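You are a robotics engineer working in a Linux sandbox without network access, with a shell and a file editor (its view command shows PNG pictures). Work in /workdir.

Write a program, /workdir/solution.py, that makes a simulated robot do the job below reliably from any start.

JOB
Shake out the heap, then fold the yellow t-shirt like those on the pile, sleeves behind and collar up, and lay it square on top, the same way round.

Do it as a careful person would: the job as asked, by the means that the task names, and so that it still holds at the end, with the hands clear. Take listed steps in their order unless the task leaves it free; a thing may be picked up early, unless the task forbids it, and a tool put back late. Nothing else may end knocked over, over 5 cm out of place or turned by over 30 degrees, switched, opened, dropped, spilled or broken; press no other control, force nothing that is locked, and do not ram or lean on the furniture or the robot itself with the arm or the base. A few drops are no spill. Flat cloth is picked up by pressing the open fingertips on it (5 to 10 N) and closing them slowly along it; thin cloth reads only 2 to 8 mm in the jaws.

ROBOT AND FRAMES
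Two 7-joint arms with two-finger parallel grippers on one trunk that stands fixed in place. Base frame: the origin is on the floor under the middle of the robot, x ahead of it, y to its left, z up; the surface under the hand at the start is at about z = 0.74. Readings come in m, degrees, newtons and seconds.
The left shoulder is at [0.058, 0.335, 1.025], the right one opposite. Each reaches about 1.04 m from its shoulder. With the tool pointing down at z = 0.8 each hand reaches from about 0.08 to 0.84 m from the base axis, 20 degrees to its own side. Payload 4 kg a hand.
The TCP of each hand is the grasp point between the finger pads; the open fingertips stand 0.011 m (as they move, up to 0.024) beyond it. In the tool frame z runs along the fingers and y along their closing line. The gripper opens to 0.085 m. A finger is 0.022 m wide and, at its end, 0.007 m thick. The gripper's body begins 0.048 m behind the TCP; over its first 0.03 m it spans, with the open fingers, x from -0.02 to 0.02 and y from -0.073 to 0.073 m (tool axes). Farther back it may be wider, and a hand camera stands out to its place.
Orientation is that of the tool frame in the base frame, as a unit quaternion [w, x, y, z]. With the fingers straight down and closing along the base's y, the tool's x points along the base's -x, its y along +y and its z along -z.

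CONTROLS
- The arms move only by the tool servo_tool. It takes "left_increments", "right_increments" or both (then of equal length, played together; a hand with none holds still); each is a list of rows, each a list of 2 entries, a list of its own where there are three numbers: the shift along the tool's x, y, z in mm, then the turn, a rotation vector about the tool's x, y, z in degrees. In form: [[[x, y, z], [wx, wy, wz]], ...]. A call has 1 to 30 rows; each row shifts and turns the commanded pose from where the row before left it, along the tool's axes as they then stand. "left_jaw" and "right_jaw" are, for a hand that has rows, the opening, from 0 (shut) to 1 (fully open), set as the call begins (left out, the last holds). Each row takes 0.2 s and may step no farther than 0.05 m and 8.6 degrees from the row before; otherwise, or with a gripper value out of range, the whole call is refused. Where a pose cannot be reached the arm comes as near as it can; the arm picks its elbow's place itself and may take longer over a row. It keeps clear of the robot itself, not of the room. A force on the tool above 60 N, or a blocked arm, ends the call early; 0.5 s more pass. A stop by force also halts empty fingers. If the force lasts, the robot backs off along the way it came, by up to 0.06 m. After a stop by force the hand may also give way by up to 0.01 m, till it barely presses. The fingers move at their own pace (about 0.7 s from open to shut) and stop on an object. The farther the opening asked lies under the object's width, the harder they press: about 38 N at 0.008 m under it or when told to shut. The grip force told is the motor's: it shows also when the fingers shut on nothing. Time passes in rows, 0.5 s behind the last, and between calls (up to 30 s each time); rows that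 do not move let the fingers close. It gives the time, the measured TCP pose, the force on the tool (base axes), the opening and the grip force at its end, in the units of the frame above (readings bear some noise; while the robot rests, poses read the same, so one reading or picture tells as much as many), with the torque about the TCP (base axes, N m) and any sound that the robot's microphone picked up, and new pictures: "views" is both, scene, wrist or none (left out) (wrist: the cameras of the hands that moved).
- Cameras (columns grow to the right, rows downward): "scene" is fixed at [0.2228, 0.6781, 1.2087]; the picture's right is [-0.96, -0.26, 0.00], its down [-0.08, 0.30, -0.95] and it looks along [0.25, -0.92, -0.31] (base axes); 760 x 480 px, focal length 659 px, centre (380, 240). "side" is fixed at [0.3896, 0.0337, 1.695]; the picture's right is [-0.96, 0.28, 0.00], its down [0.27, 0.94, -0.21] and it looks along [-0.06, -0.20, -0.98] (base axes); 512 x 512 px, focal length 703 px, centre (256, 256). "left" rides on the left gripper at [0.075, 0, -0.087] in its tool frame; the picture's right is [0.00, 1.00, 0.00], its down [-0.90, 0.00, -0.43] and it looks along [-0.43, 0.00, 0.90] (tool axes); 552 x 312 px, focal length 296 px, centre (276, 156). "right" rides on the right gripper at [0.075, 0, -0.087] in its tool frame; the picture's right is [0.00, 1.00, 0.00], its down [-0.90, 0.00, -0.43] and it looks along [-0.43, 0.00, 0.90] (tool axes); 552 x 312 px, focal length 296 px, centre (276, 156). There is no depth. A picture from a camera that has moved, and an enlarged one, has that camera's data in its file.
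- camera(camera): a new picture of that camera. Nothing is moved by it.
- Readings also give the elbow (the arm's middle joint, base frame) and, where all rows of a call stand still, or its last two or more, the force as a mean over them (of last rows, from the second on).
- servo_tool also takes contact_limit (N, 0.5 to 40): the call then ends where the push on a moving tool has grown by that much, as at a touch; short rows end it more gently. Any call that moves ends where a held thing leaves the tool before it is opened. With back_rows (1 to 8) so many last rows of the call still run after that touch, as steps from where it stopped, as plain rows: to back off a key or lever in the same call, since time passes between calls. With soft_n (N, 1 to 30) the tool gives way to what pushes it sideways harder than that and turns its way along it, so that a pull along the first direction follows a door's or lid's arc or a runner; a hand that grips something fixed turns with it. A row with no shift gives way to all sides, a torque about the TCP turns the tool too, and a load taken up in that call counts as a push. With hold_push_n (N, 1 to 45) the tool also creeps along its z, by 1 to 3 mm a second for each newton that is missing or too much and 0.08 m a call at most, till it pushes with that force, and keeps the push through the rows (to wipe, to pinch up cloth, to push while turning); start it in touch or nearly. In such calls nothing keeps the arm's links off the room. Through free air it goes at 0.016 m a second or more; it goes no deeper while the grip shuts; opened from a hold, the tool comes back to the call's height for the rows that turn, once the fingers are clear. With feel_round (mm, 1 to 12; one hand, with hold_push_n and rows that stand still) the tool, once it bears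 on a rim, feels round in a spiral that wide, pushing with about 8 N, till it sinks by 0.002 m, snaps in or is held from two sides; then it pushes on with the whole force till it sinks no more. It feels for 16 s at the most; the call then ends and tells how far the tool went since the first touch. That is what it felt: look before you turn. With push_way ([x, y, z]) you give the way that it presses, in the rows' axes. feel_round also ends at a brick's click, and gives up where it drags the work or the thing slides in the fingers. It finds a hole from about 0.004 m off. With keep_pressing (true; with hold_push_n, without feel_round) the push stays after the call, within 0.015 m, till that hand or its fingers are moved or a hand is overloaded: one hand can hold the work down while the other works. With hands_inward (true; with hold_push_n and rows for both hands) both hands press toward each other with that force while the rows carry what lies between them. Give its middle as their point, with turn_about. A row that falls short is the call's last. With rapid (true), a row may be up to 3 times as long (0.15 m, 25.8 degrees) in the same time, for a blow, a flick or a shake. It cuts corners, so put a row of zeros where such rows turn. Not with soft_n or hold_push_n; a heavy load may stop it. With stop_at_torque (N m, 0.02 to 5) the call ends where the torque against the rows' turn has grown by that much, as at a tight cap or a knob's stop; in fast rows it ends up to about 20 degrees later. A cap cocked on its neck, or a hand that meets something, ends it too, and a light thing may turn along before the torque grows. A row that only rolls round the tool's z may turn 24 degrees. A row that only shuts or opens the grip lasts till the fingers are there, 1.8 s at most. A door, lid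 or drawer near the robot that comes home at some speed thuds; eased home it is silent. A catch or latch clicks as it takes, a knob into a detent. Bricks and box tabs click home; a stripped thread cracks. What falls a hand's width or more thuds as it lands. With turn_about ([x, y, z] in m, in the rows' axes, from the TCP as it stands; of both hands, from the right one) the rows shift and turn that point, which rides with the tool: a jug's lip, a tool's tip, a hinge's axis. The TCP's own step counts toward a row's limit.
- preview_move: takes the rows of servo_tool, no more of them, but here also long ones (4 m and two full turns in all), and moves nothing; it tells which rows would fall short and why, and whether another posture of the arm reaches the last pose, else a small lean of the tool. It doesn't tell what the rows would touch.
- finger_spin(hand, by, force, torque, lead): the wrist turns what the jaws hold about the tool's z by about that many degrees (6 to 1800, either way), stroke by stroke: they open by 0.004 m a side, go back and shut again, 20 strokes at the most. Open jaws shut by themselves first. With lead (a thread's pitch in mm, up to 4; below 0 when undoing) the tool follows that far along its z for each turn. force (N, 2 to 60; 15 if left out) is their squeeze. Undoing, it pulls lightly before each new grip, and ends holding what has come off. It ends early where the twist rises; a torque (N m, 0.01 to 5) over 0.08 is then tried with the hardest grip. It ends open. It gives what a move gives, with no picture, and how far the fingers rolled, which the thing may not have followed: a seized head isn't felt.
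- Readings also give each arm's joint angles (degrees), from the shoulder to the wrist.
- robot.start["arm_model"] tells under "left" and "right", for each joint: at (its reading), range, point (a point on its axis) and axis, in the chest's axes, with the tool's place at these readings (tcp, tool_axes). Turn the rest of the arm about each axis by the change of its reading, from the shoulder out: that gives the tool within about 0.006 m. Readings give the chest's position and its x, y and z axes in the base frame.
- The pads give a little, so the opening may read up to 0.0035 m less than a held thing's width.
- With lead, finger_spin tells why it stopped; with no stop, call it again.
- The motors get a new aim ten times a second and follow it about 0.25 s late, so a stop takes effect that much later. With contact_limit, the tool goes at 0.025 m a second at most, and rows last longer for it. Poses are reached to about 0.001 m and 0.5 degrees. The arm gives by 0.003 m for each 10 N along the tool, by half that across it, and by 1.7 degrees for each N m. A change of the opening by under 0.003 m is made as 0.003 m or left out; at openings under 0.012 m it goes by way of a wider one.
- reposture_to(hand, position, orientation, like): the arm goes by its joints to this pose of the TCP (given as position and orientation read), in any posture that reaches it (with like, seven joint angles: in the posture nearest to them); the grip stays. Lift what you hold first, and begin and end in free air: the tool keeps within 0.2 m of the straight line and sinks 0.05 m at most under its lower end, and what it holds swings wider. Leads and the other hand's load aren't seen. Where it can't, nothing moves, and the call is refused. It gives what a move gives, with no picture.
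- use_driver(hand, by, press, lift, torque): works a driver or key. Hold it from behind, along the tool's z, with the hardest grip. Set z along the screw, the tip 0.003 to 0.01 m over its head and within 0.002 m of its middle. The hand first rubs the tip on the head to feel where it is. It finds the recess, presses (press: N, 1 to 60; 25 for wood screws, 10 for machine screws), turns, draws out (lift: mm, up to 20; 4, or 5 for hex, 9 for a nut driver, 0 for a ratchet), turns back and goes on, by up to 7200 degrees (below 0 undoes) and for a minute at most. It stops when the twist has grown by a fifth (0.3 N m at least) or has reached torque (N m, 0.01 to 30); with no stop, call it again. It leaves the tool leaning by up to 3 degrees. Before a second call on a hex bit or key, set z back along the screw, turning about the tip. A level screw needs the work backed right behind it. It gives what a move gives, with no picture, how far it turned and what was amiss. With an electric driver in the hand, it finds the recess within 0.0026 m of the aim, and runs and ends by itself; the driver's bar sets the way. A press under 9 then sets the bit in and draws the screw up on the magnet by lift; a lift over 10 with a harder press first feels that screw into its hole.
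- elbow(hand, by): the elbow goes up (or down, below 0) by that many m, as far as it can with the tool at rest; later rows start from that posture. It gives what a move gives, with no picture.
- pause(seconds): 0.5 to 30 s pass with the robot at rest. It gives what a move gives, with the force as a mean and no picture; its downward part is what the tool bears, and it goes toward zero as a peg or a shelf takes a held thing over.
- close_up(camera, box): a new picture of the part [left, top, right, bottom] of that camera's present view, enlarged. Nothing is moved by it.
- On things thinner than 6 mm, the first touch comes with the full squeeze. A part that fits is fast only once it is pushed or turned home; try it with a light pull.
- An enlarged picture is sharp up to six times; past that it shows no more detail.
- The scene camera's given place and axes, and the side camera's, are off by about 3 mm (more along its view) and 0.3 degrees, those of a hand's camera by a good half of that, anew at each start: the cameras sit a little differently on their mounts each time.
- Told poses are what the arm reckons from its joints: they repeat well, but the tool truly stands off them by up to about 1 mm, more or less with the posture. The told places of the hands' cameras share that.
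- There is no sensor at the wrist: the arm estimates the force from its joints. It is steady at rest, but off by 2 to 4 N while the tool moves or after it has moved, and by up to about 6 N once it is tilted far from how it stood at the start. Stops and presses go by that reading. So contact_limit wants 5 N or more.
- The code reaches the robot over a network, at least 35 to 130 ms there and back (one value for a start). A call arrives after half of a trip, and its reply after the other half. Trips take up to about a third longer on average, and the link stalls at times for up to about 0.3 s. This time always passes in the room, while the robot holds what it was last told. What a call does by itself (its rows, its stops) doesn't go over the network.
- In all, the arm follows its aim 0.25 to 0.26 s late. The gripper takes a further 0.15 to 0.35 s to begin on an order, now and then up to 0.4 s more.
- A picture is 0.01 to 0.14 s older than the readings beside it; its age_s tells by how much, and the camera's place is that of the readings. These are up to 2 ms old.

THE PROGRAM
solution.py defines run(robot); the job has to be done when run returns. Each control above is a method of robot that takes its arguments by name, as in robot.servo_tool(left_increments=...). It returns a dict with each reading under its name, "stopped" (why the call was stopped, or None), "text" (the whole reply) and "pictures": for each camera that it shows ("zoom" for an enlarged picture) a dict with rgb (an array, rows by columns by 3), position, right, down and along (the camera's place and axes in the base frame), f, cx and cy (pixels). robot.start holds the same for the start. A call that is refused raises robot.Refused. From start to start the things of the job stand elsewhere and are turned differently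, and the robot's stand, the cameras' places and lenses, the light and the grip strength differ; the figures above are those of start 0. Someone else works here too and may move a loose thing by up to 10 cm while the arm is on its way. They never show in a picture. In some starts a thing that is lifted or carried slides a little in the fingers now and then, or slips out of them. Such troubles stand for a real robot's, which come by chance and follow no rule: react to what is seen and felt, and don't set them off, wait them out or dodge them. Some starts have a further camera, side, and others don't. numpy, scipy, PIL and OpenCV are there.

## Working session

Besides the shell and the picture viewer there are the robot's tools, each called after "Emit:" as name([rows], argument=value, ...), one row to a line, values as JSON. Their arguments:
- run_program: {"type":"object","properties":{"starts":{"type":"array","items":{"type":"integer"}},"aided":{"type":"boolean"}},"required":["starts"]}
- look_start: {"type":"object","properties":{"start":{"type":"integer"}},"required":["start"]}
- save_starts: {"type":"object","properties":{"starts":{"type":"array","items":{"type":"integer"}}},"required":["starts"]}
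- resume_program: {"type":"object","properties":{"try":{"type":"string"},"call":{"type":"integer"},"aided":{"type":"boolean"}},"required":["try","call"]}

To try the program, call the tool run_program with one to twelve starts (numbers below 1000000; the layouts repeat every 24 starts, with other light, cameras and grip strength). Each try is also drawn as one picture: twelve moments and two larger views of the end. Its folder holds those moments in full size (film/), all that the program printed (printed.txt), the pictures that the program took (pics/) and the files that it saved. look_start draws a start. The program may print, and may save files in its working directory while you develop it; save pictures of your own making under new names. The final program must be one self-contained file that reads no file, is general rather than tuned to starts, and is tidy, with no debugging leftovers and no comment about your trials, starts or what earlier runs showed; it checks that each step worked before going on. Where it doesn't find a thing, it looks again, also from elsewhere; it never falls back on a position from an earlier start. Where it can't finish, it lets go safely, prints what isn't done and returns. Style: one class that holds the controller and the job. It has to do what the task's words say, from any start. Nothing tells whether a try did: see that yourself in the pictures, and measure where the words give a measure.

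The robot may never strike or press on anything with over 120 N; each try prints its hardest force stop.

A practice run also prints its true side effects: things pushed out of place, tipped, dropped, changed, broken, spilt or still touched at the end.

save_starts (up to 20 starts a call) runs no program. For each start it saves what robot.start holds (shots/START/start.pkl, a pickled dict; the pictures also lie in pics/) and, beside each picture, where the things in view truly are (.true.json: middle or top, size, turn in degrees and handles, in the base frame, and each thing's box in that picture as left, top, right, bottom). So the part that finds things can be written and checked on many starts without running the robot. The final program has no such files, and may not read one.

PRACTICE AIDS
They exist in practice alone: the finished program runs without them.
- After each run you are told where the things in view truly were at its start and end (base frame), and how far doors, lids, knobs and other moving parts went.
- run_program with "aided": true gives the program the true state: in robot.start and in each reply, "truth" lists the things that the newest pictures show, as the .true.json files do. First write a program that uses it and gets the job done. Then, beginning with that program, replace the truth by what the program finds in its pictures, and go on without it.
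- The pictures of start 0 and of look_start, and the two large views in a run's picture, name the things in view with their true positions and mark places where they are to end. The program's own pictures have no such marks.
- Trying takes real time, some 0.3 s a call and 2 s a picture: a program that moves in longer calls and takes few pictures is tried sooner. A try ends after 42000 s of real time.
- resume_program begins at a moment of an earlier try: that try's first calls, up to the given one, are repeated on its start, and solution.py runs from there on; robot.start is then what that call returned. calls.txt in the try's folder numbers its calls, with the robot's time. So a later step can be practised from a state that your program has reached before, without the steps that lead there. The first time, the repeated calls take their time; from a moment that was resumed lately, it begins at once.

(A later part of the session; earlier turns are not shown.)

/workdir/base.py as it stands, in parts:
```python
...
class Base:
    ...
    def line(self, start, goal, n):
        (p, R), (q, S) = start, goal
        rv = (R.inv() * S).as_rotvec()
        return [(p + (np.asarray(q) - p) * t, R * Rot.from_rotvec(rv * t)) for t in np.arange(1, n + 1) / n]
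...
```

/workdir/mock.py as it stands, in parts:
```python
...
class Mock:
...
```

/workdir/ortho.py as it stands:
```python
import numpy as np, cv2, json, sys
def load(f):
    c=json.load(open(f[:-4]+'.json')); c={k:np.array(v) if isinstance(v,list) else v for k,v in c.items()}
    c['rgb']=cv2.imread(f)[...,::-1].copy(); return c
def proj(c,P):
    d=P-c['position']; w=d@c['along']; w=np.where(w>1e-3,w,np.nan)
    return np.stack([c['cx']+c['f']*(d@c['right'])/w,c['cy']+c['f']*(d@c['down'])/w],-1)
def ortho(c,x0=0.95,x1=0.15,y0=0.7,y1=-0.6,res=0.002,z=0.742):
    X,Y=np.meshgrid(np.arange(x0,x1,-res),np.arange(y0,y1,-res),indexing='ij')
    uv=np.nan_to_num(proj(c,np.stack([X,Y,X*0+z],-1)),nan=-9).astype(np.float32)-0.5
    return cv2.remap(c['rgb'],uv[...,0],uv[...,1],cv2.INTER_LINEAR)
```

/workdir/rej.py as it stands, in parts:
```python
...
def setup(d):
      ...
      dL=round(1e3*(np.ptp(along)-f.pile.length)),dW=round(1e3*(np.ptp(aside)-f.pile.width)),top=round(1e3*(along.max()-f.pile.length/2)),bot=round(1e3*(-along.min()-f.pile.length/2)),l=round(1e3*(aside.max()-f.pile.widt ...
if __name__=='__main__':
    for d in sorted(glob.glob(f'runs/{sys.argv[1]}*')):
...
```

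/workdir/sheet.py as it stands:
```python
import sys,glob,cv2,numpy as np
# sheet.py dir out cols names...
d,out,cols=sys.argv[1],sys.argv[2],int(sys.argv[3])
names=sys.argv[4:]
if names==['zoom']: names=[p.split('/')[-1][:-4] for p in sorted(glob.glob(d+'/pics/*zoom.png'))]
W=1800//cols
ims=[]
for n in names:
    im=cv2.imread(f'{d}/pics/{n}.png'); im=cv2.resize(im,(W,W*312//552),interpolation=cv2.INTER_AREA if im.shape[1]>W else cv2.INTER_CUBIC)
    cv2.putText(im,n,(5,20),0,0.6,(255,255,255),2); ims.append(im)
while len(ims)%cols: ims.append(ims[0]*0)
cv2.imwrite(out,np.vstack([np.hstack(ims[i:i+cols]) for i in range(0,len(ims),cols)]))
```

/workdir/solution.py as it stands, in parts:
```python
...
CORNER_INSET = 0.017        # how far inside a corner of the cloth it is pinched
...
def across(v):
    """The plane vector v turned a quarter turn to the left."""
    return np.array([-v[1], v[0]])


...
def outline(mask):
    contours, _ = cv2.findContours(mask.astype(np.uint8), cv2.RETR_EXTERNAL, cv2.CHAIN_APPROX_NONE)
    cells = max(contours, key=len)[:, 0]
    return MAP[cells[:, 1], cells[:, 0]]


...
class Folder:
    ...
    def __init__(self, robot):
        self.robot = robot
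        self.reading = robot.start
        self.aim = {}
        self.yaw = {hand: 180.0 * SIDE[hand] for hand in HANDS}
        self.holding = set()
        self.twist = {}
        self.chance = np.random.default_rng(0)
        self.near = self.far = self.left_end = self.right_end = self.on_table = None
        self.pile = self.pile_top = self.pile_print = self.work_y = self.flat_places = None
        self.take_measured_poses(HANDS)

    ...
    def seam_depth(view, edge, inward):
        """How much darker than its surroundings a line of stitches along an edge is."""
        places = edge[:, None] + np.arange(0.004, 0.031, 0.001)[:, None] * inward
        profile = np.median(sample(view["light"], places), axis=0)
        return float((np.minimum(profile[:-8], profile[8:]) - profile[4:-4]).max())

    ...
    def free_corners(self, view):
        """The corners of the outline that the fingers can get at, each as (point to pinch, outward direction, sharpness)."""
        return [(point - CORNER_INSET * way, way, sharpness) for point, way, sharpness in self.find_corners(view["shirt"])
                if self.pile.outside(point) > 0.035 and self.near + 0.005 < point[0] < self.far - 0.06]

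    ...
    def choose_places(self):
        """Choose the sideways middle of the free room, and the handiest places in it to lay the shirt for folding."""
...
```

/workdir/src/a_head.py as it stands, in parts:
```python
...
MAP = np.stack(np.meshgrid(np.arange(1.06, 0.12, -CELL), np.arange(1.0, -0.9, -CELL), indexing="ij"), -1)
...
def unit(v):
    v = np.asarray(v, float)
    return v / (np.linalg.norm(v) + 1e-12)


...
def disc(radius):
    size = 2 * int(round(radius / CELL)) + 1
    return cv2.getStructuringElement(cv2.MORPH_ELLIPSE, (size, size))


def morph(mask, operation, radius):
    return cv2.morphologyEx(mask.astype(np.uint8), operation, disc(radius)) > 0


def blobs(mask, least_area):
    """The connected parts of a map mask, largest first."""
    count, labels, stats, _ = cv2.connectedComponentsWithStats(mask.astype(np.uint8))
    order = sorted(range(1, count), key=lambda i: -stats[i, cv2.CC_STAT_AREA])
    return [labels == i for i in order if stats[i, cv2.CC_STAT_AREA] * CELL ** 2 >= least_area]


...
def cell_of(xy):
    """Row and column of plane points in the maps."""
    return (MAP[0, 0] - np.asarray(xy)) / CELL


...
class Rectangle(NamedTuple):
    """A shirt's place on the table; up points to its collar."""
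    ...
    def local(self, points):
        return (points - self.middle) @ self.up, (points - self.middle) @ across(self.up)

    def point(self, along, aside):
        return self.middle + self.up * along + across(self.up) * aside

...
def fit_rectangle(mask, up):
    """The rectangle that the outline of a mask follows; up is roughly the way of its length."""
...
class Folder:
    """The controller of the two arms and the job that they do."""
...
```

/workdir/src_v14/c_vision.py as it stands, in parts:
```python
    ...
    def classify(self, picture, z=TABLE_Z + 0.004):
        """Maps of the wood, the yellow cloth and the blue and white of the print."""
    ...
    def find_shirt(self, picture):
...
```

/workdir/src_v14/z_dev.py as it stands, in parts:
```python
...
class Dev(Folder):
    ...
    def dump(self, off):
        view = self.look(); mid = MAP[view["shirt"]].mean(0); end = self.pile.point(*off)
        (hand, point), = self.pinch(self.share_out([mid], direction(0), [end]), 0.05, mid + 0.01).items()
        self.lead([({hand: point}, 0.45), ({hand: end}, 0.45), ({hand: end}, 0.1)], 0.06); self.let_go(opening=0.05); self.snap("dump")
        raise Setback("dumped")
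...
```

```bash
cd /workdir && for s in 223 216 222 212 219; do echo == $s; grep -h "contact_limit" -B1 -A2 runs/022_start$s/log.txt | grep -v "^--" | grep -v NOTE | sed 's/servo_tool//; s/ E [-0-9. ]*F/ F/g; s/the force on the tool.*//' | cut -c1-220 | head -18; done; python sheet.py runs/023_start3012 s3012.png 3 zoom
```

```text
== 223
[  532  49.3] #15  rows=7 {'rapid': True} | l 0.5970 0.2804 1.1877 F 1.4 1.3 -3.4 w 3.1 | r 0.5965 0.0833 1.1861 F 1.1 -1.7 1.4 w 3.5 
[  604  51.2] #16  rows=29 {'contact_limit': 5.0} | l 0.5969 0.3038 1.1889 F 1.8 1.2 -0.6 w 3.1 | r 0.5968 0.0598 1.1872 F 0.2 -0.3 0.4 w 3.5 ODD {'stopped': 'stopped in row 7 (right hand): 
[  633  52.0] #17  rows=1 {} | l 0.5983 0.2958 1.1930 F 0.2 0.5 -1.3 w 3.1 | r 0.5938 0.0646 1.1926 F -1.1 0.9 1.3 w 3.5 
[ 1446  85.6] #31  rows=9 {'rapid': True} | l 0.5253 0.2799 1.2608 F -0.6 0.2 0.8 w 3.5 | r 0.6605 0.0732 1.2560 F -2.4 1.4 0.9 w 2.3 
[ 1534  87.1] #32  rows=1 {'contact_limit': 5.0} | l 0.5221 0.2837 1.2619 F 1.9 0.2 -0.8 w 3.5 | r 0.6624 0.0712 1.2568 F -1.6 0.7 -0.3 w 2.3 
[ 1577  87.9] #33  rows=1 {} | l 0.5221 0.2837 1.2616 F 1.8 -0.1 -0.5 w 3.5 | r 0.6622 0.0713 1.2571 F -1.7 0.7 -0.2 w 2.3 
== 216
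[ 2608 124.8] #47  rows=9 {'rapid': True} | l 0.4959 0.2275 1.1907 F -0.5 0.3 -0.6 w 5.5 | r 0.4960 0.0085 1.1880 F -0.2 2.4 -1.7 w 3.5 
[ 2714 127.8] #48  rows=26 {'contact_limit': 5.0} | l 0.4958 0.2756 1.1905 F -0.8 -2.1 -0.2 w 5.5 | r 0.4959 -0.0398 1.1876 F -0.3 2.3 -1.3 w 3.5 ODD {'stopped': 'stopped in row 12 (left hand): 
[ 2735 128.7] #49  rows=1 {} | l 0.4961 0.2693 1.1942 F -0.8 0.1 -0.5 w 5.5 | r 0.4941 -0.0317 1.1939 F -1.8 0.5 -0.2 w 3.5 
[ 3434 159.0] #62  rows=9 {'rapid': True} | l 0.4978 0.2860 1.1895 F -1.3 0.3 -1.0 w 3.9 | r 0.4951 -0.0473 1.1904 F -1.5 0.6 -3.2 w 3.9 
[ 3530 162.6] #63  rows=14 {'contact_limit': 5.0} | l 0.4982 0.3496 1.1904 F -0.9 -2.6 -0.8 w 3.9 | r 0.4962 -0.1092 1.1915 F -0.6 2.0 -1.6 w 3.9 ODD {'stopped': 'stopped in row 14 (left hand): 
[ 3547 163.4] #64  rows=1 {} | l 0.4964 0.3425 1.1935 F -1.2 0.8 0.2 w 3.9 | r 0.4943 -0.1046 1.1944 F -0.7 1.8 -0.6 w 3.9 
[ 4260 190.4] #77  rows=9 {'rapid': True} | l 0.4203 0.2259 1.2652 F 0.4 -1.5 -0.9 w 3.5 | r 0.5637 0.0087 1.2607 F -0.6 2.2 -3.0 w 4.3 
[ 4306 191.2] #78  rows=1 {'contact_limit': 5.0} | l 0.4183 0.2271 1.2654 F 0.8 -2.3 -0.9 w 3.5 | r 0.5647 0.0070 1.2618 F -1.4 4.0 -1.6 w 4.3 
[ 4350 191.9] #79  rows=1 {} | l 0.4183 0.2271 1.2652 F 0.7 -2.4 -0.9 w 3.5 | r 0.5646 0.0070 1.2616 F -1.4 4.1 -1.6 w 4.3 
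[ 5099 226.4] #92  rows=12 {'rapid': True} | l 0.3727 0.0943 1.2638 F -0.1 -0.3 -0.2 w 3.5 | r 0.6097 0.1332 1.2555 F -2.3 1.9 -2.9 w 4.3 
[ 5116 227.2] #93  rows=1 {'contact_limit': 5.0} | l 0.3713 0.0946 1.2640 F 1.7 0.1 -0.5 w 3.5 | r 0.6112 0.1341 1.2544 F -2.9 1.8 -2.3 w 4.3 
[ 5131 228.0] #94  rows=1 {} | l 0.3713 0.0946 1.2639 F 1.7 0.2 -0.5 w 3.5 | r 0.6115 0.1338 1.2552 F -2.2 1.3 -1.2 w 4.3 
[ 5792 264.2] #108  rows=13 {'rapid': True} | l 0.4237 0.2205 1.2647 F -0.3 -1.8 -0.4 w 3.9 | r 0.5588 0.0168 1.2614 F -1.5 3.2 -2.1 w 3.9 
[ 5807 265.0] #109  rows=1 {'contact_limit': 5.0} | l 0.4211 0.2239 1.2654 F 1.2 -3.5 0.3 w 4.3 | r 0.5615 0.0143 1.2621 F -3.1 3.2 -2.6 w 3.9 
[ 5820 265.7] #110  rows=1 {} | l 0.4212 0.2239 1.2653 F 1.1 -3.5 0.2 w 4.3 | r 0.5618 0.0140 1.2616 F -3.2 3.2 -2.8 w 3.9 
[ 6430 298.9] #123  rows=9 {'rapid': True} | l 0.4961 0.2866 1.1907 F -1.2 -0.5 -0.7 w 3.9 | r 0.4951 -0.0477 1.1877 F -0.7 0.7 -1.2 w 3.5 
[ 6486 301.0] #124  rows=14 {'contact_limit': 5.0} | l 0.4966 0.3136 1.1917 F -0.9 -2.4 -0.3 w 3.9 | r 0.4962 -0.0744 1.1882 F -1.8 3.5 -1.3 w 3.5 ODD {'stopped': 'stopped in row 8 (left hand): 
[ 6506 301.9] #125  rows=1 {} | l 0.4966 0.3071 1.1930 F -0.8 -1.0 -0.7 w 3.9 | r 0.4941 -0.0693 1.1935 F -1.4 2.0 -0.5 w 3.5 
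== 222
[ 2344 128.9] #47  rows=8 {'rapid': True} | l 0.4964 0.2226 1.1923 F -1.0 -0.7 -0.9 w 3.3 | r 0.4944 -0.0635 1.1895 F -1.0 0.3 -0.5 w 4.1 
[ 2453 132.6] #48  rows=18 {'contact_limit': 5.0} | l 0.4960 0.2864 1.1923 F -0.2 -4.2 -0.8 w 3.3 | r 0.4942 -0.1282 1.1902 F -0.4 4.2 -0.3 w 4.1 ODD {'stopped': 'stopped in row 15 (right hand): 
[ 2476 133.3] #49  rows=1 {} | l 0.4947 0.2819 1.1945 F -0.9 -3.0 -0.7 w 3.3 | r 0.4938 -0.1218 1.1936 F 0.0 2.0 -1.1 w 4.1 
[ 3112 165.2] #63  rows=11 {'rapid': True} | l 0.4950 0.2068 1.1907 F -1.7 -0.8 -0.8 w 1.9 | r 0.4938 -0.0491 1.1897 F -0.4 0.1 0.2 w 3.0 
[ 3183 168.6] #64  rows=21 {'contact_limit': 5.0} | l 0.4945 0.2673 1.1915 F 0.7 -3.7 -0.9 w 1.5 | r 0.4949 -0.1074 1.1904 F 0.1 3.7 -0.5 w 3.0 ODD {'stopped': 'stopped in row 14 (right hand): 
[ 3197 169.4] #65  rows=1 {} | l 0.4948 0.2608 1.1936 F -0.8 -1.9 -0.3 w 1.5 | r 0.4938 -0.1027 1.1929 F -0.3 1.5 -0.9 w 3.0 
[ 3854 201.6] #79  rows=9 {'rapid': True} | l 0.4960 0.2659 1.1908 F -2.4 0.1 -0.7 w 4.1 | r 0.4916 -0.1095 1.1916 F -0.6 0.4 -1.9 w 4.1 
[ 3931 204.1] #80  rows=9 {'contact_limit': 5.0} | l 0.4958 0.2994 1.1907 F -1.3 -2.1 -1.1 w 4.1 | r 0.4922 -0.1423 1.1931 F 0.5 3.0 -0.2 w 3.7 ODD {'stopped': 'stopped in row 9 (left hand): 
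[ 3952 204.8] #81  rows=1 {} | l 0.4950 0.2951 1.1947 F -1.0 -1.9 1.1 w 4.1 | r 0.4942 -0.1362 1.1931 F 0.4 1.6 0.1 w 3.7 
[ 4583 236.4] #95  rows=9 {'rapid': True} | l 0.4020 0.1710 1.2655 F -1.0 0.1 -0.5 w 3.3 | r 0.5756 -0.0118 1.2608 F 0.5 1.8 -0.4 w 2.2 
[ 4600 237.1] #96  rows=1 {'contact_limit': 5.0} | l 0.4004 0.1716 1.2655 F 1.3 -1.4 0.4 w 3.3 | r 0.5768 -0.0139 1.2602 F -0.2 1.9 0.1 w 2.2 
[ 4616 237.8] #97  rows=1 {} | l 0.4004 0.1715 1.2654 F 1.3 -1.5 0.4 w 3.3 | r 0.5768 -0.0136 1.2606 F 0.3 2.1 -0.4 w 2.2 
[ 5220 274.2] #111  rows=12 {'rapid': True} | l 0.3742 0.0603 1.2644 F 1.3 1.5 0.9 w 3.3 | r 0.6027 0.0927 1.2570 F -0.6 0.5 0.4 w 2.2 
[ 5236 275.1] #112  rows=1 {'contact_limit': 5.0} | l 0.3716 0.0598 1.2641 F 1.2 0.2 0.9 w 3.3 | r 0.6057 0.0931 1.2571 F -0.7 -0.1 0.6 w 2.2 
[ 5252 275.9] #113  rows=1 {} | l 0.3717 0.0598 1.2639 F 1.3 0.3 0.9 w 3.3 | r 0.6054 0.0932 1.2569 F 0.0 0.3 1.0 w 2.2 
[ 5841 309.5] #126  rows=15 {'rapid': True} | l 0.4073 0.1641 1.2619 F 1.5 -1.9 -0.5 w 4.4 | r 0.5690 -0.0041 1.2608 F -1.5 1.5 -0.4 w 3.3 
[ 5867 310.9] #127  rows=3 {'contact_limit': 5.0} | l 0.4016 0.1685 1.2621 F 2.9 -4.0 0.5 w 4.4 | r 0.5721 -0.0064 1.2608 F -2.5 3.8 -0.3 w 3.3 ODD {'stopped': 'stopped in row 3 (left hand): 
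[ 5881 311.6] #128  rows=1 {} | l 0.4094 0.1639 1.2686 F 0.7 -0.1 -1.1 w 4.4 | r 0.5693 -0.0092 1.2666 F 0.2 2.1 -1.5 w 3.3 
== 212
[  656  49.9] #15  rows=9 {'rapid': True} | l 0.5398 0.2745 1.1895 F -2.0 -2.7 0.9 w 4.8 | r 0.5384 0.0756 1.1893 F 0.3 -1.9 1.6 w 2.4 
[  899  55.9] #16  rows=28 {'contact_limit': 5.0} | l 0.5405 0.3937 1.1905 F -2.2 -5.4 0.5 w 4.8 | r 0.5392 -0.0418 1.1904 F 0.1 2.2 1.4 w 2.4 ODD {'stopped': 'stopped in row 27 (right hand): 
[  927  56.6] #17  rows=1 {} | l 0.5394 0.3862 1.1939 F 0.2 -2.5 0.2 w 4.8 | r 0.5369 -0.0384 1.1941 F 0.3 -0.4 1.2 w 2.4 
[ 1562  85.8] #31  rows=9 {'rapid': True} | l 0.4490 0.2677 1.2662 F -0.8 -1.7 0.6 w 2.8 | r 0.6204 0.0788 1.2588 F 0.9 -1.3 1.0 w 2.4 
[ 1581  86.6] #32  rows=1 {'contact_limit': 5.0} | l 0.4479 0.2687 1.2669 F -0.8 -2.0 -0.5 w 2.8 | r 0.6215 0.0780 1.2594 F 0.9 -1.7 1.7 w 2.4 
[ 1602  87.4] #33  rows=1 {} | l 0.4480 0.2686 1.2668 F -0.8 -2.1 -0.6 w 2.8 | r 0.6212 0.0779 1.2599 F 0.8 -1.7 1.9 w 2.4 
[ 5023 251.8] #103  rows=11 {'rapid': True} | l 0.5404 0.2680 1.1923 F -2.2 -1.7 1.2 w 4.0 | r 0.5391 0.0774 1.1882 F 0.3 -1.5 1.1 w 4.4 
[ 5096 254.8] #104  rows=29 {'contact_limit': 5.0} | l 0.5411 0.3171 1.1924 F -1.5 -4.3 0.1 w 4.0 | r 0.5404 0.0297 1.1888 F 1.4 0.8 1.0 w 4.4 ODD {'stopped': 'stopped in row 12 (left hand): 
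[ 5113 255.6] #105  rows=1 {} | l 0.5398 0.3096 1.1941 F -0.5 -2.1 0.5 w 4.0 | r 0.5358 0.0378 1.1933 F 0.9 -1.3 2.5 w 4.4 
[ 5768 289.4] #119  rows=8 {'rapid': True} | l 0.5407 0.3408 1.1912 F -2.4 -0.7 0.8 w 3.6 | r 0.5365 0.0093 1.1903 F 0.0 -1.4 0.7 w 4.4 
[ 5811 291.3] #120  rows=14 {'contact_limit': 5.0} | l 0.5408 0.3627 1.1923 F -1.6 -3.4 0.1 w 3.6 | r 0.5375 -0.0121 1.1908 F -0.9 0.8 1.2 w 4.4 ODD {'stopped': 'stopped in row 7 (left hand): 
[ 5836 292.4] #121  rows=1 {} | l 0.5389 0.3559 1.1940 F -0.2 -0.7 1.0 w 3.6 | r 0.5364 -0.0070 1.1932 F -0.5 -0.6 0.9 w 4.4 
[ 6325 320.3] #134  rows=8 {'rapid': True} | l 0.5404 0.3431 1.1921 F -0.9 -0.2 1.0 w 5.2 | r 0.5364 0.0047 1.1899 F -0.8 -2.1 1.4 w 3.6 
[ 6387 322.3] #135  rows=13 {'contact_limit': 5.0} | l 0.5406 0.3657 1.1922 F -2.1 -3.8 1.0 w 5.2 | r 0.5363 -0.0188 1.1910 F 1.1 -0.2 1.2 w 3.6 ODD {'stopped': 'stopped in row 7 (left hand): 
[ 6408 323.1] #136  rows=1 {} | l 0.5392 0.3608 1.1944 F -1.2 -1.8 -1.0 w 5.2 | r 0.5374 -0.0118 1.1931 F -0.1 -0.1 1.5 w 3.6 
[ 7066 357.6] #150  rows=9 {'rapid': True} | l 0.5393 0.3800 1.1913 F 0.0 -2.2 0.8 w 3.6 | r 0.5368 -0.0296 1.1918 F -0.6 -1.4 0.5 w 2.4 
[ 7110 359.8] #151  rows=6 {'contact_limit': 5.0} | l 0.5399 0.4080 1.1912 F -2.4 -5.0 0.1 w 3.6 | r 0.5373 -0.0569 1.1922 F 0.0 2.6 1.6 w 2.4 ODD {'stopped': 'stopped in row 6 (right hand): 
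[ 7131 360.6] #152  rows=1 {} | l 0.5387 0.4016 1.1944 F 0.3 -1.7 0.3 w 3.6 | r 0.5378 -0.0526 1.1940 F -1.4 1.2 0.2 w 2.4 
== 219
[  580  46.7] #15  rows=9 {'rapid': True} | l 0.5926 0.2197 1.1885 F -0.9 -1.7 -1.6 w 4.3 | r 0.5884 0.0198 1.1880 F 0.9 1.8 -0.2 w 3.2 
[  831  52.8] #16  rows=28 {'contact_limit': 5.0} | l 0.5924 0.3402 1.1891 F -0.5 -2.8 -0.5 w 4.3 | r 0.5878 -0.0994 1.1891 F 0.6 4.0 -0.6 w 3.2 ODD {'stopped': 'stopped in row 27 (right hand): 
[  863  53.6] #17  rows=1 {} | l 0.5906 0.3341 1.1934 F 0.4 -2.2 -0.9 w 4.3 | r 0.5889 -0.0945 1.1936 F 0.4 3.3 -0.2 w 3.2 
[ 1670  86.6] #31  rows=9 {'rapid': True} | l 0.5019 0.2092 1.2619 F -0.1 -0.1 -1.3 w 3.2 | r 0.6675 0.0258 1.2590 F -1.9 0.7 -1.5 w 2.3 
[ 1691  87.4] #32  rows=1 {'contact_limit': 5.0} | l 0.5003 0.2101 1.2622 F 0.5 -0.8 -0.7 w 3.2 | r 0.6684 0.0243 1.2593 F -1.9 1.6 -1.5 w 2.3 
[ 1710  88.2] #33  rows=1 {} | l 0.5008 0.2105 1.2619 F 0.7 -0.8 -1.1 w 3.2 | r 0.6685 0.0243 1.2590 F -1.8 1.6 -1.4 w 2.3 
[ 5568 281.9] #117  rows=8 {'rapid': True} | l 0.5885 0.2804 1.1901 F 0.2 -0.9 -2.1 w 0.9 | r 0.5875 -0.0339 1.1866 F -1.5 1.0 -1.0 w 2.0 
[ 5663 285.9] #118  rows=16 {'contact_limit': 5.0} | l 0.5898 0.3522 1.1893 F -0.7 -2.4 -1.7 w 0.9 | r 0.5892 -0.1039 1.1885 F -0.1 3.3 0.3 w 2.0 ODD {'stopped': 'stopped in row 16 (right hand): 
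[ 5698 287.5] #119  rows=1 {} | l 0.5893 0.3447 1.1937 F -0.7 -1.5 -0.4 w 0.9 | r 0.5884 -0.1002 1.1937 F 0.0 1.3 0.1 w 2.0 
[ 6455 337.2] #136  rows=9 {'rapid': True} | l 0.5902 0.2296 1.1889 F 0.1 -0.3 -1.2 w 3.2 | r 0.5886 0.0198 1.1897 F -2.2 1.2 -0.9 w 3.2 
[ 6585 342.8] #137  rows=27 {'contact_limit': 5.0} | l 0.5900 0.3351 1.1892 F 1.0 -2.5 -0.8 w 3.2 | r 0.5896 -0.0853 1.1911 F -1.1 4.0 -2.5 w 3.2 ODD {'stopped': 'stopped in row 25 (left hand): 
[ 6606 343.7] #138  rows=1 {} | l 0.5903 0.3274 1.1934 F -0.9 -1.8 -1.5 w 3.2 | r 0.5890 -0.0826 1.1933 F -0.2 2.8 -2.0 w 3.2 
[ 7027 369.7] #151  rows=8 {'rapid': True} | l 0.5903 0.3176 1.1901 F 0.7 -1.2 -0.5 w 3.2 | r 0.5885 -0.0726 1.1894 F -0.4 2.5 -0.6 w 2.0 
[ 7067 371.9] #152  rows=8 {'contact_limit': 5.0} | l 0.5902 0.3556 1.1901 F -0.7 -0.9 -1.8 w 3.2 | r 0.5883 -0.1105 1.1899 F 0.2 1.8 -1.1 w 2.0 
[ 7097 373.4] #153  rows=1 {} | l 0.5902 0.3554 1.1900 F -0.7 -1.3 -2.0 w 3.2 | r 0.5882 -0.1103 1.1897 F 0.0 1.8 -1.2 w 2.0 
[ 7656 403.9] #166  rows=9 {'rapid': True} | l 0.5894 0.3361 1.1902 F 0.5 -2.4 -0.8 w 4.1 | r 0.5868 -0.0887 1.1888 F -1.4 1.1 -0.7 w 4.1 
[ 7690 405.5] #167  rows=5 {'contact_limit': 5.0} | l 0.5903 0.3562 1.1909 F -0.9 -3.1 -1.4 w 4.1 | r 0.5866 -0.1079 1.1903 F -1.1 4.9 -1.4 w 4.1 
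[ 7709 406.3] #168  rows=1 {} | l 0.5902 0.3561 1.1913 F -1.0 -3.1 -1.2 w 4.1 | r 0.5869 -0.1080 1.1898 F -0.9 4.7 -1.5 w 4.1 
```

```bash
cd /workdir && cat > allz.py <<'E'
import glob,cv2,numpy as np,sys
ims=[]
for d in sys.argv[2:]:
    for p in sorted(glob.glob(f'runs/{d}/pics/*zoom.png')):
        im=cv2.resize(cv2.imread(p),(300,170),interpolation=cv2.INTER_AREA); cv2.putText(im,d.split('start')[1]+' '+p[-12:-9],(3,14),0,0.45,(255,255,255),1); ims.append(im)
while len(ims)%6: ims.append(ims[0]*0)
cv2.imwrite(sys.argv[1],np.vstack([np.hstack(ims[i:i+6]) for i in range(0,len(ims),6)])); print(len(ims))
E
python allz.py z022.png 022_start204 022_start206 022_start212 022_start216 022_start219 022_start222; ls runs | cut -d_ -f1 | uniq -c | tr '\n' ' '
```

```text
84
      1 004       1 005       3 006      12 007       6 008      12 009      12 010       8 011      10 012      12 013      12 014      12 015      12 016      12 017      12 018      12 019      12 020      12 022      12 023 
```

View /workdir/z022.png

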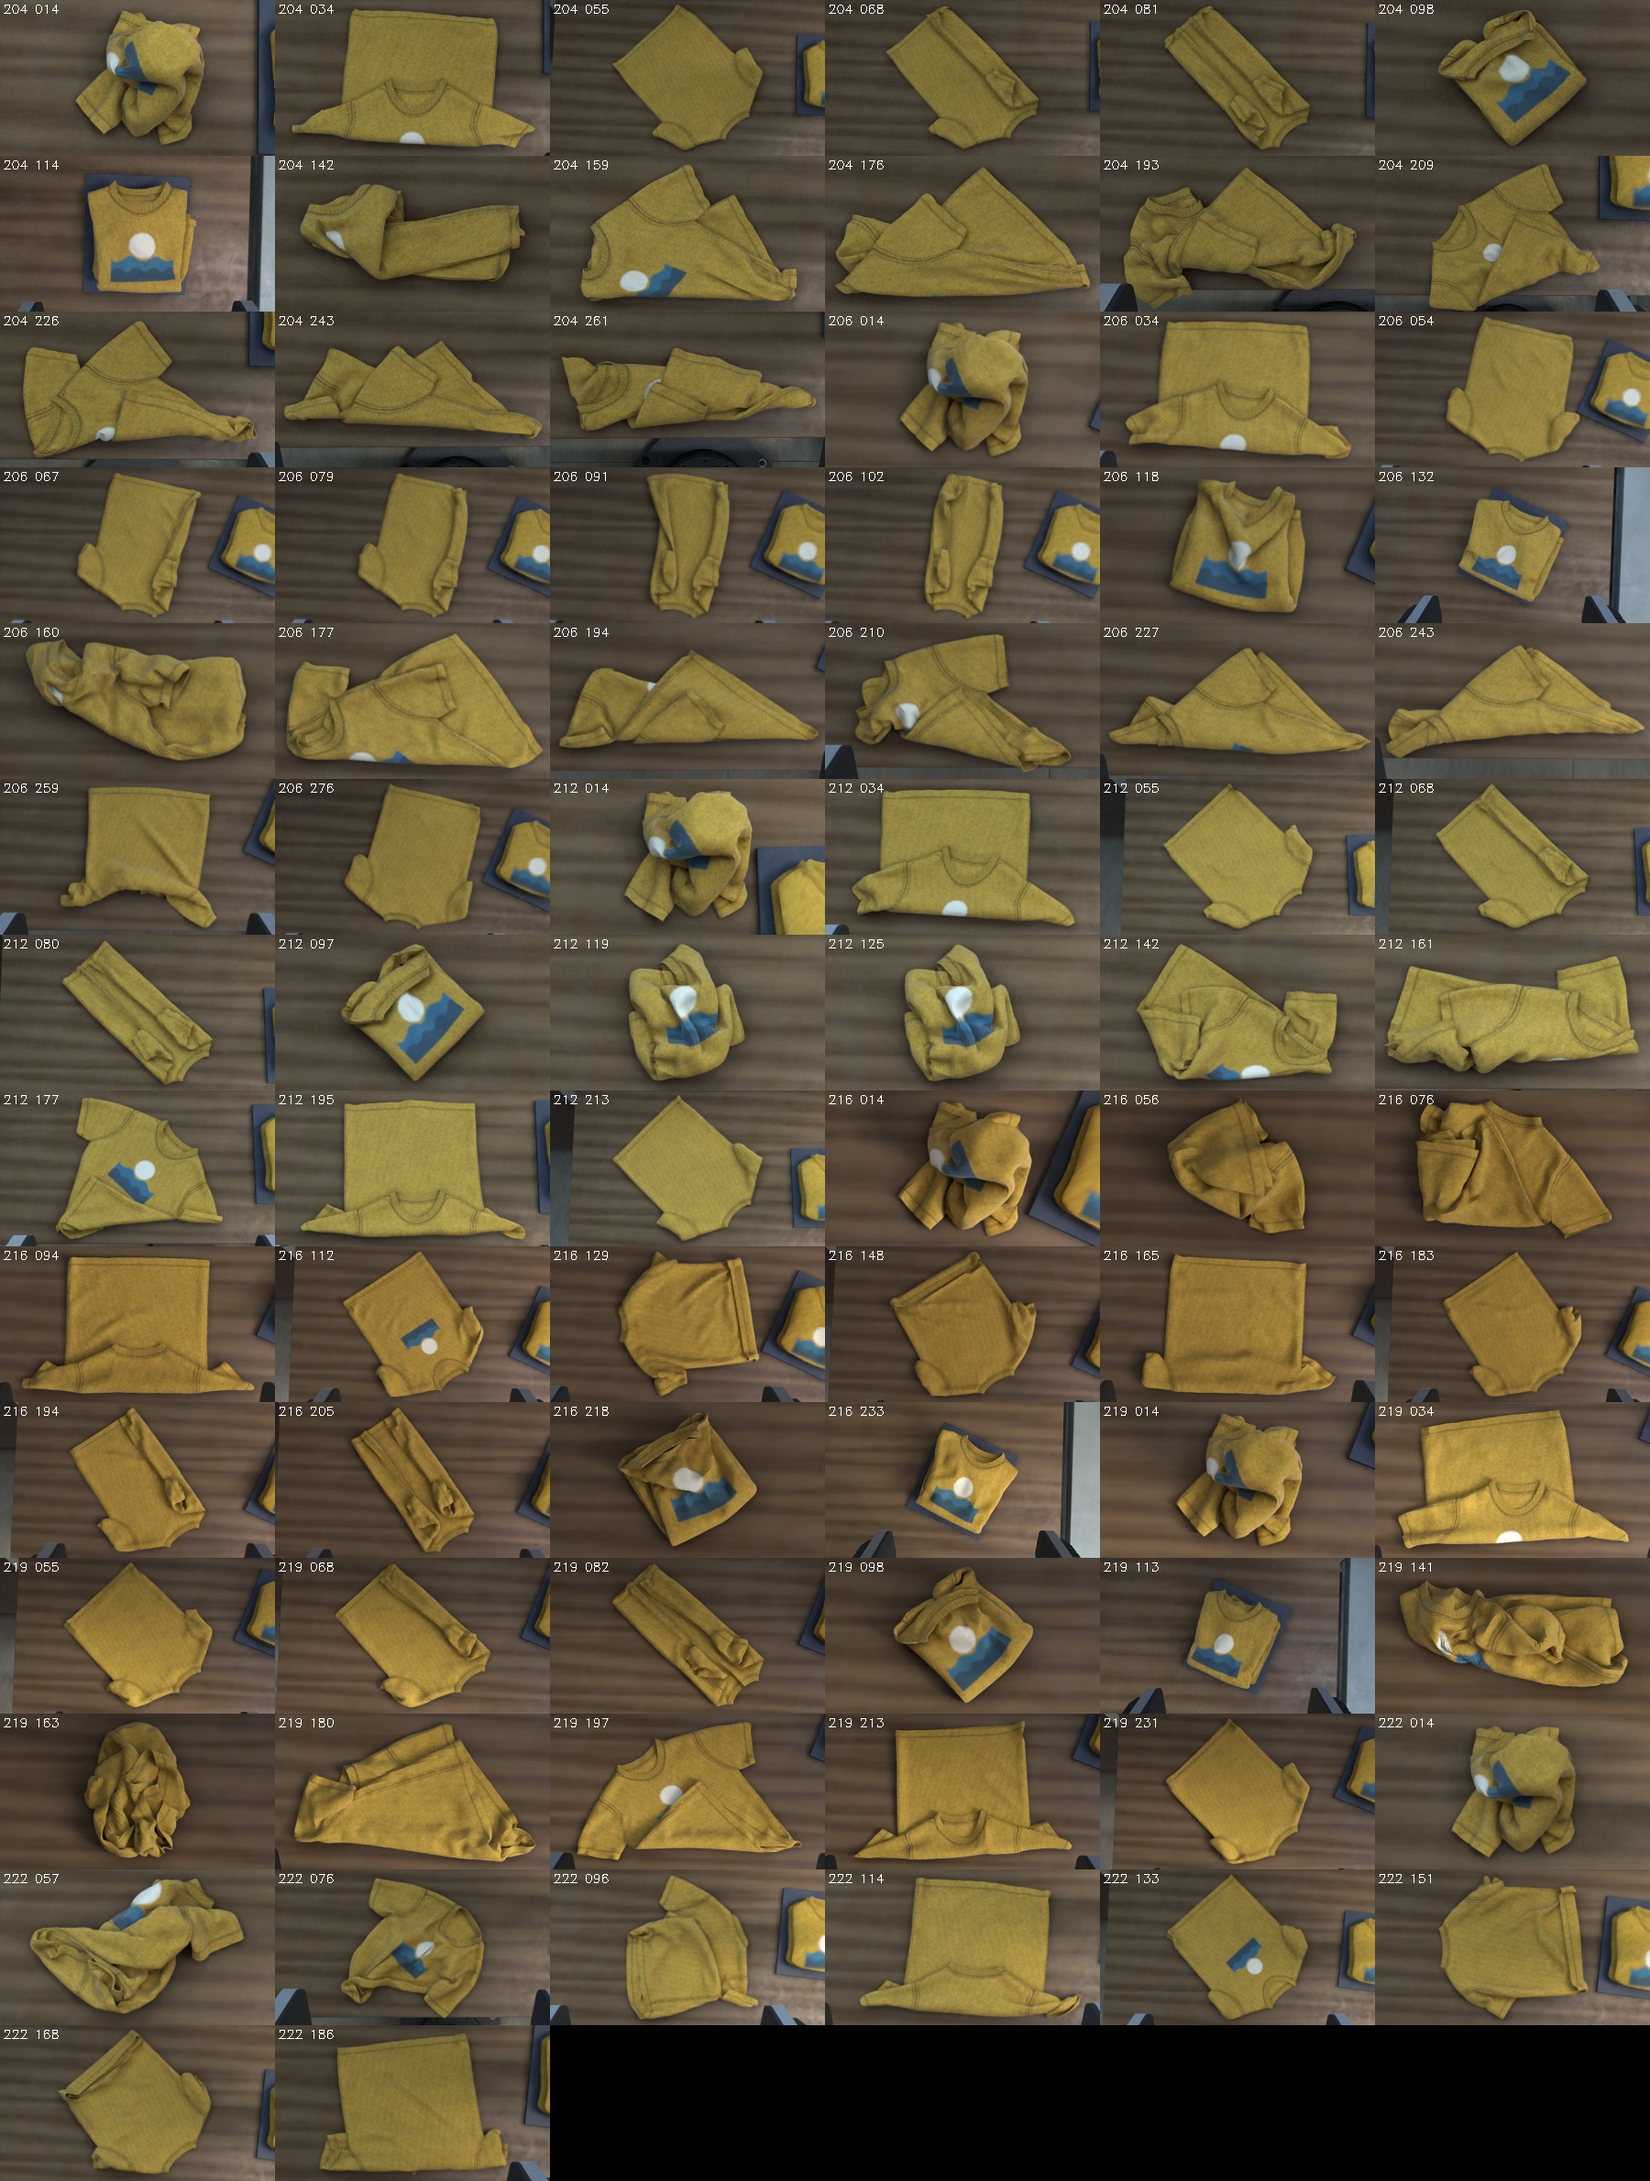

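```bash
cd /workdir && cat > sm.py <<'E'
import glob,numpy as np,cv2,solution as S
from ortho import load
from rej import setup
items=[]
for e in sorted(glob.glob('runs/0*/endpic*.npz')):
    z=dict(np.load(e)); P=z['pile']; f=S.Folder.__new__(S.Folder); f.pile=S.Rectangle(P[:2],P[2:4],P[4],P[5]); f.pile_top=P[6]; items.append((e.split('/')[1].replace('start',''),f,z))
for d in sorted(glob.glob('runs/023*')):
    if '3014' in d: continue
    f=setup(d)
    for p in (['111','236','358'] if '3004' in d else [sorted(glob.glob(d+'/pics/*right.png'))[-1][-13:-10]]): items.append((d[-4:]+'_'+p,f,load(f'{d}/pics/{p}_right.png')))
out=[]
for n,f,z in items:
    try: view=f.classify(z,f.pile_top+.01)
    except Exception: continue
    a,b=f.pile.local(S.MAP)
    chest = S.morph(view["yellow"], cv2.MORPH_ERODE, 0.006) & (a > 0.01) & (a < f.pile.length / 2) & (abs(b) < 0.06)
    dark=cv2.morphologyEx(view["light"], cv2.MORPH_BLACKHAT, S.disc(0.012))>.25
    A,B=np.meshgrid(np.linspace(.13,-.13,200),np.linspace(.13,-.13,200),indexing='ij')
    pts=f.pile.point(A[...,None],B[...,None]); c=S.cell_of(pts).astype(np.float32)
    im=view['image'].copy(); im[dark&chest]=(255,0,0)
    im=cv2.remap(im,c[...,1],c[...,0],1)[...,::-1].copy()
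    v=dark[chest].mean(); cv2.putText(im,f'{n} {v:.3f}',(2,12),0,.42,(255,255,255),1); out.append((v,im))
out.sort(key=lambda x:-x[0]); ims=[i for v,i in out][:36]
while len(ims)%9: ims.append(ims[0]*0)
cv2.imwrite('sm.png',np.vstack([np.hstack(ims[i:i+9]) for i in range(0,len(ims),9)])); print(len(out))
E
python sm.py
```

```text
89
```

View /workdir/sm.png

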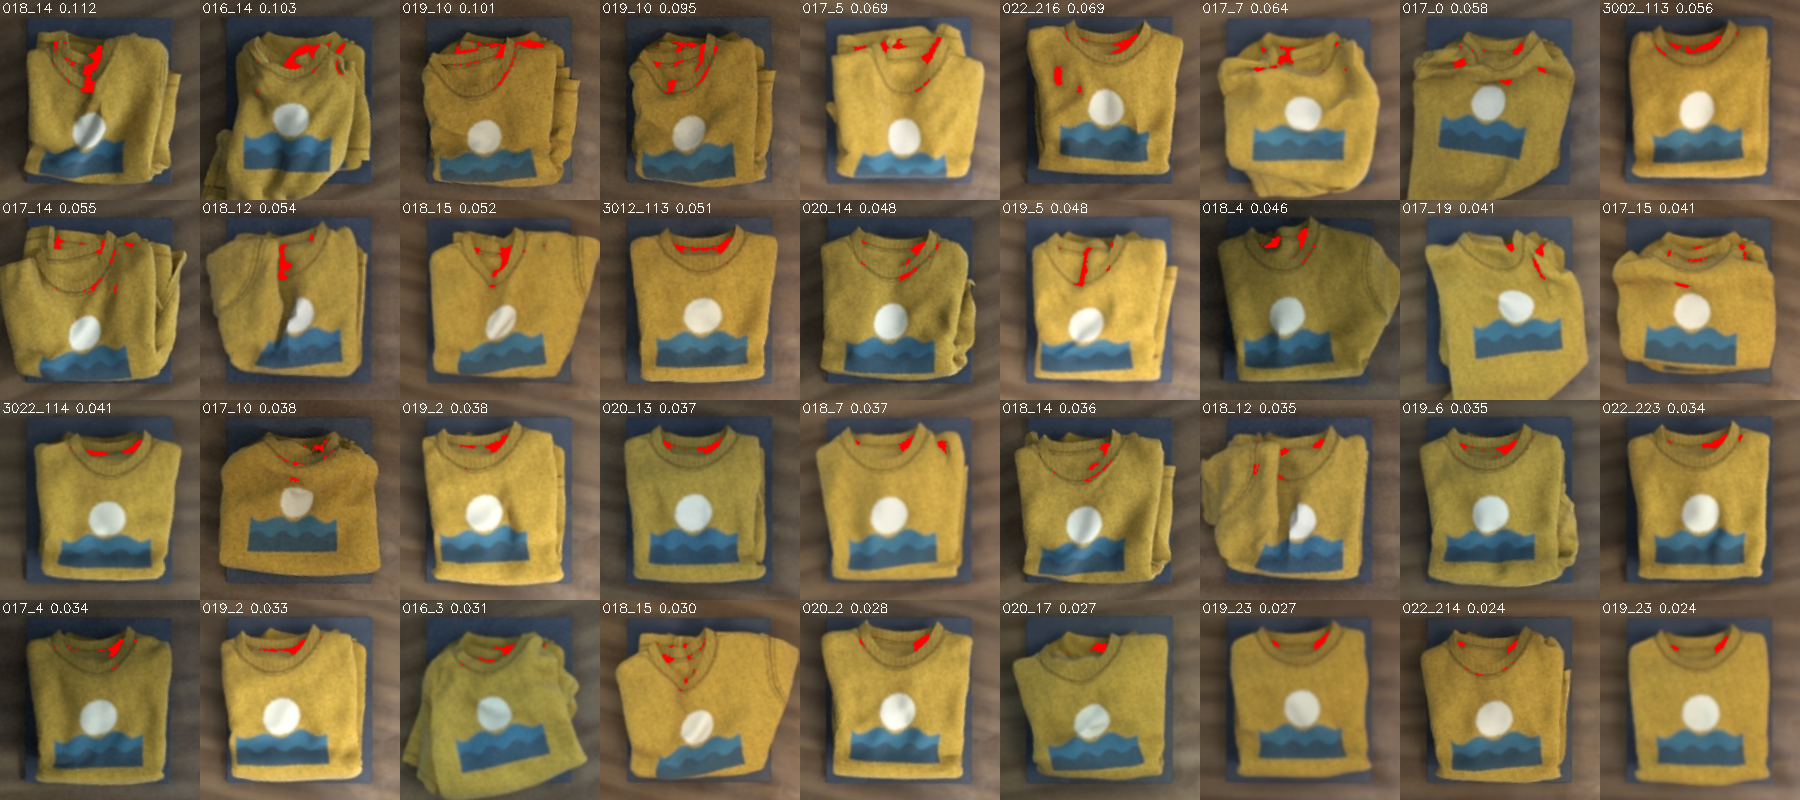

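```bash
cd /workdir && sed -i 's|(a > 0.01) \& (a < f.pile.length / 2) \& (abs(b) < 0.06)|(a > 0.0) \& (a < f.pile.length / 2 - 0.035) \& (abs(b) < 0.06)|' sm.py && python sm.py && cat > sm2.py <<'E'
import numpy as np,cv2,solution as S,glob
from ortho import load
from rej import setup
for d,names in (('runs/023_start3004',['098','223','342']),('runs/022_start204',['098']),('runs/022_start212',['097']),('runs/022_start219',['098']),('runs/022_start216',['218']),('runs/022_start206',['118'])):
    f=setup(d)
    for n in names:
        view=f.find_shirt(load(f'{d}/pics/{n}_zoom.png'))
        up=S.unit(S.MAP[S.blobs(view['white'],0)[0]].mean(0)-S.MAP[view['blue']].mean(0))
        p=S.fit_rectangle(view['shirt'],up); a,b=p.local(S.MAP)
        dark=cv2.morphologyEx(view["light"], cv2.MORPH_BLACKHAT, S.disc(0.012))>.25
        y=S.morph(view["yellow"], cv2.MORPH_ERODE, 0.006)&(abs(b)<.06)
        print(d,n,round(dark[y&(a>.01)&(a<p.length/2)].mean(),3),round(dark[y&(a>0)&(a<p.length/2-.035)].mean(),3))
E
python sm2.py
```

```text
89
runs/023_start3004 098 0.01 0.001
runs/023_start3004 223 0.193 0.18
runs/023_start3004 342 0.163 0.164
runs/022_start204 098 0.183 0.134
runs/022_start212 097 0.212 0.177
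runs/022_start219 098 0.177 0.149
runs/022_start216 218 0.151 0.154
runs/022_start206 118 0.107 0.146
```

View /workdir/sm.png

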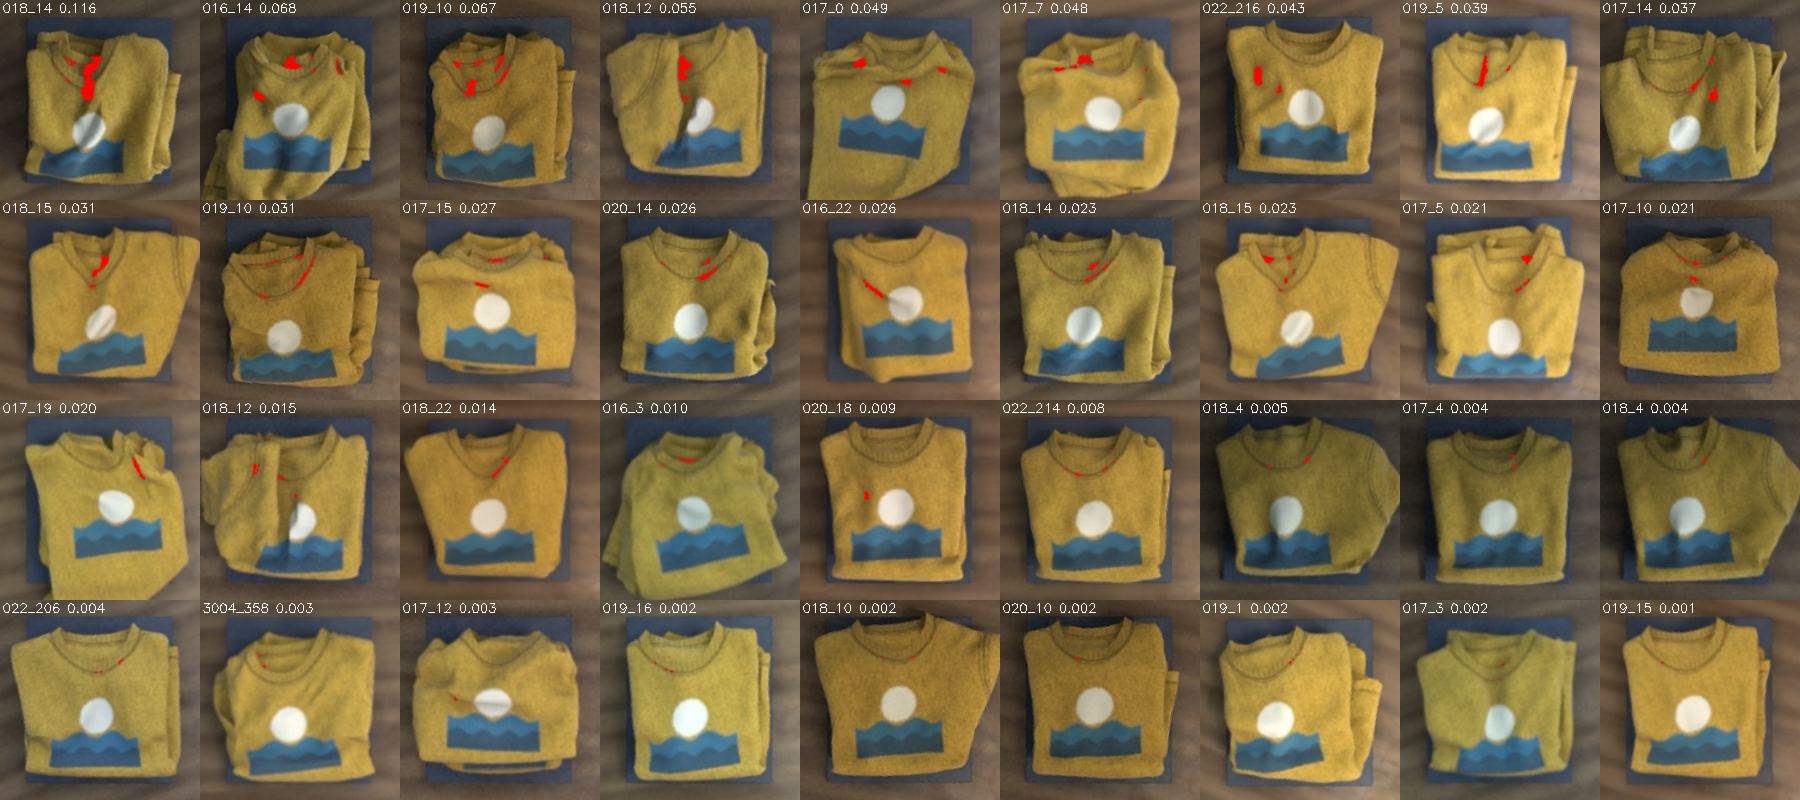

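```bash
cd /workdir && cat > dis.py <<'E'
import pickle,numpy as np,solution as S
from ortho import load
from rej import setup
L={'023_start3004':'014 141 159 265 281 386 402 418 434 483 498 514','023_start3014':'014 034 057 074 093 114 132 151 198 214 230 246 263 279 295 338 388 403 422 438 455 482',
'022_start204':'142 159 176 193 209 226 243 261','022_start206':'160 177 194 210 227 243 259','022_start212':'119 142 161 177','022_start216':'056 076 129','022_start219':'141 163 180 197','022_start222':'057 076 096 151'}
out=[]
for d,names in L.items():
    f=setup('runs/'+d); f.choose_places()
    st={k:getattr(f,k) for k in 'near far left_end right_end on_table pile pile_top pile_print work_y flat_places'.split()}
    for n in names.split():
        try: v=f.find_shirt(load(f'runs/{d}/pics/{n}_zoom.png'))
        except Exception as e: print(d,n,e); continue
        out.append((d.split('start')[1]+' '+n,{**st,'pile':tuple(st['pile']),'flat_places':[tuple(p) for p in st['flat_places']]},v))
pickle.dump(out,open('/tmp/dis.pkl','wb')); print(len(out))
E
mv dis.py dis_make.py; python dis_make.py; cat > cuff.py <<'E'
import pickle,numpy as np,cv2,itertools,solution as S,mock
from solution import *
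D=pickle.load(open('/tmp/dis.pkl','rb'))
f=S.Folder(mock.Mock([]))
def use(st):
    f.__dict__.update(st); f.pile=S.Rectangle(*st['pile']); f.flat_places=[S.Rectangle(*p) for p in st['flat_places']]
def canvas(v):
    c=S.cell_of(S.MAP[v['shirt']].mean(0)).astype(int); M=np.array([[1,0,150-c[1]],[0,1,100-c[0]]],np.float32)
    im=cv2.warpAffine(v['image'],M,(300,200))[...,::-1].copy()
    return im,lambda p:tuple(int(x) for x in (S.cell_of(p)-c+[100,150])[::-1])
def sheet(ims,name):
    for k in range(0,len(ims),36):
        part=ims[k:k+36]
        while len(part)%6: part.append(ims[0]*0)
        cv2.imwrite(f'{name}{k//36}.png',np.vstack([np.hstack(part[i:i+6]) for i in range(0,len(part),6)]))
def stitched(view,point,way):
    rim=outline(view['shirt']); i=np.argmin(np.linalg.norm(rim-point-CORNER_INSET*way,axis=1)); rim=np.roll(rim,-i,axis=0)
    return [(f.seam_depth(view,e,across(unit(e[-1]-e[0]))),e) for e in (rim[6:24],rim[-24:-6])]
if __name__=='__main__':
    ims=[]
    for n,st,v in D:
        use(st); im,px=canvas(v)
        for p,w,s in f.free_corners(v):
            sc=stitched(v,p,w); best=max(x[0] for x in sc)
            for x,e in sc:
                if x>.05: cv2.line(im,px(e[0]),px(e[-1]),(0,0,255),2)
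            cv2.circle(im,px(p),3,(255,0,0),-1); cv2.putText(im,'%d'%(best*100),px(p+.04*w),0,.38,(255,255,255),1)
        cv2.putText(im,n,(2,12),0,.45,(255,255,255),1); ims.append(im)
    sheet(ims,'cuff')
E
python cuff.py
```

```text
64
```

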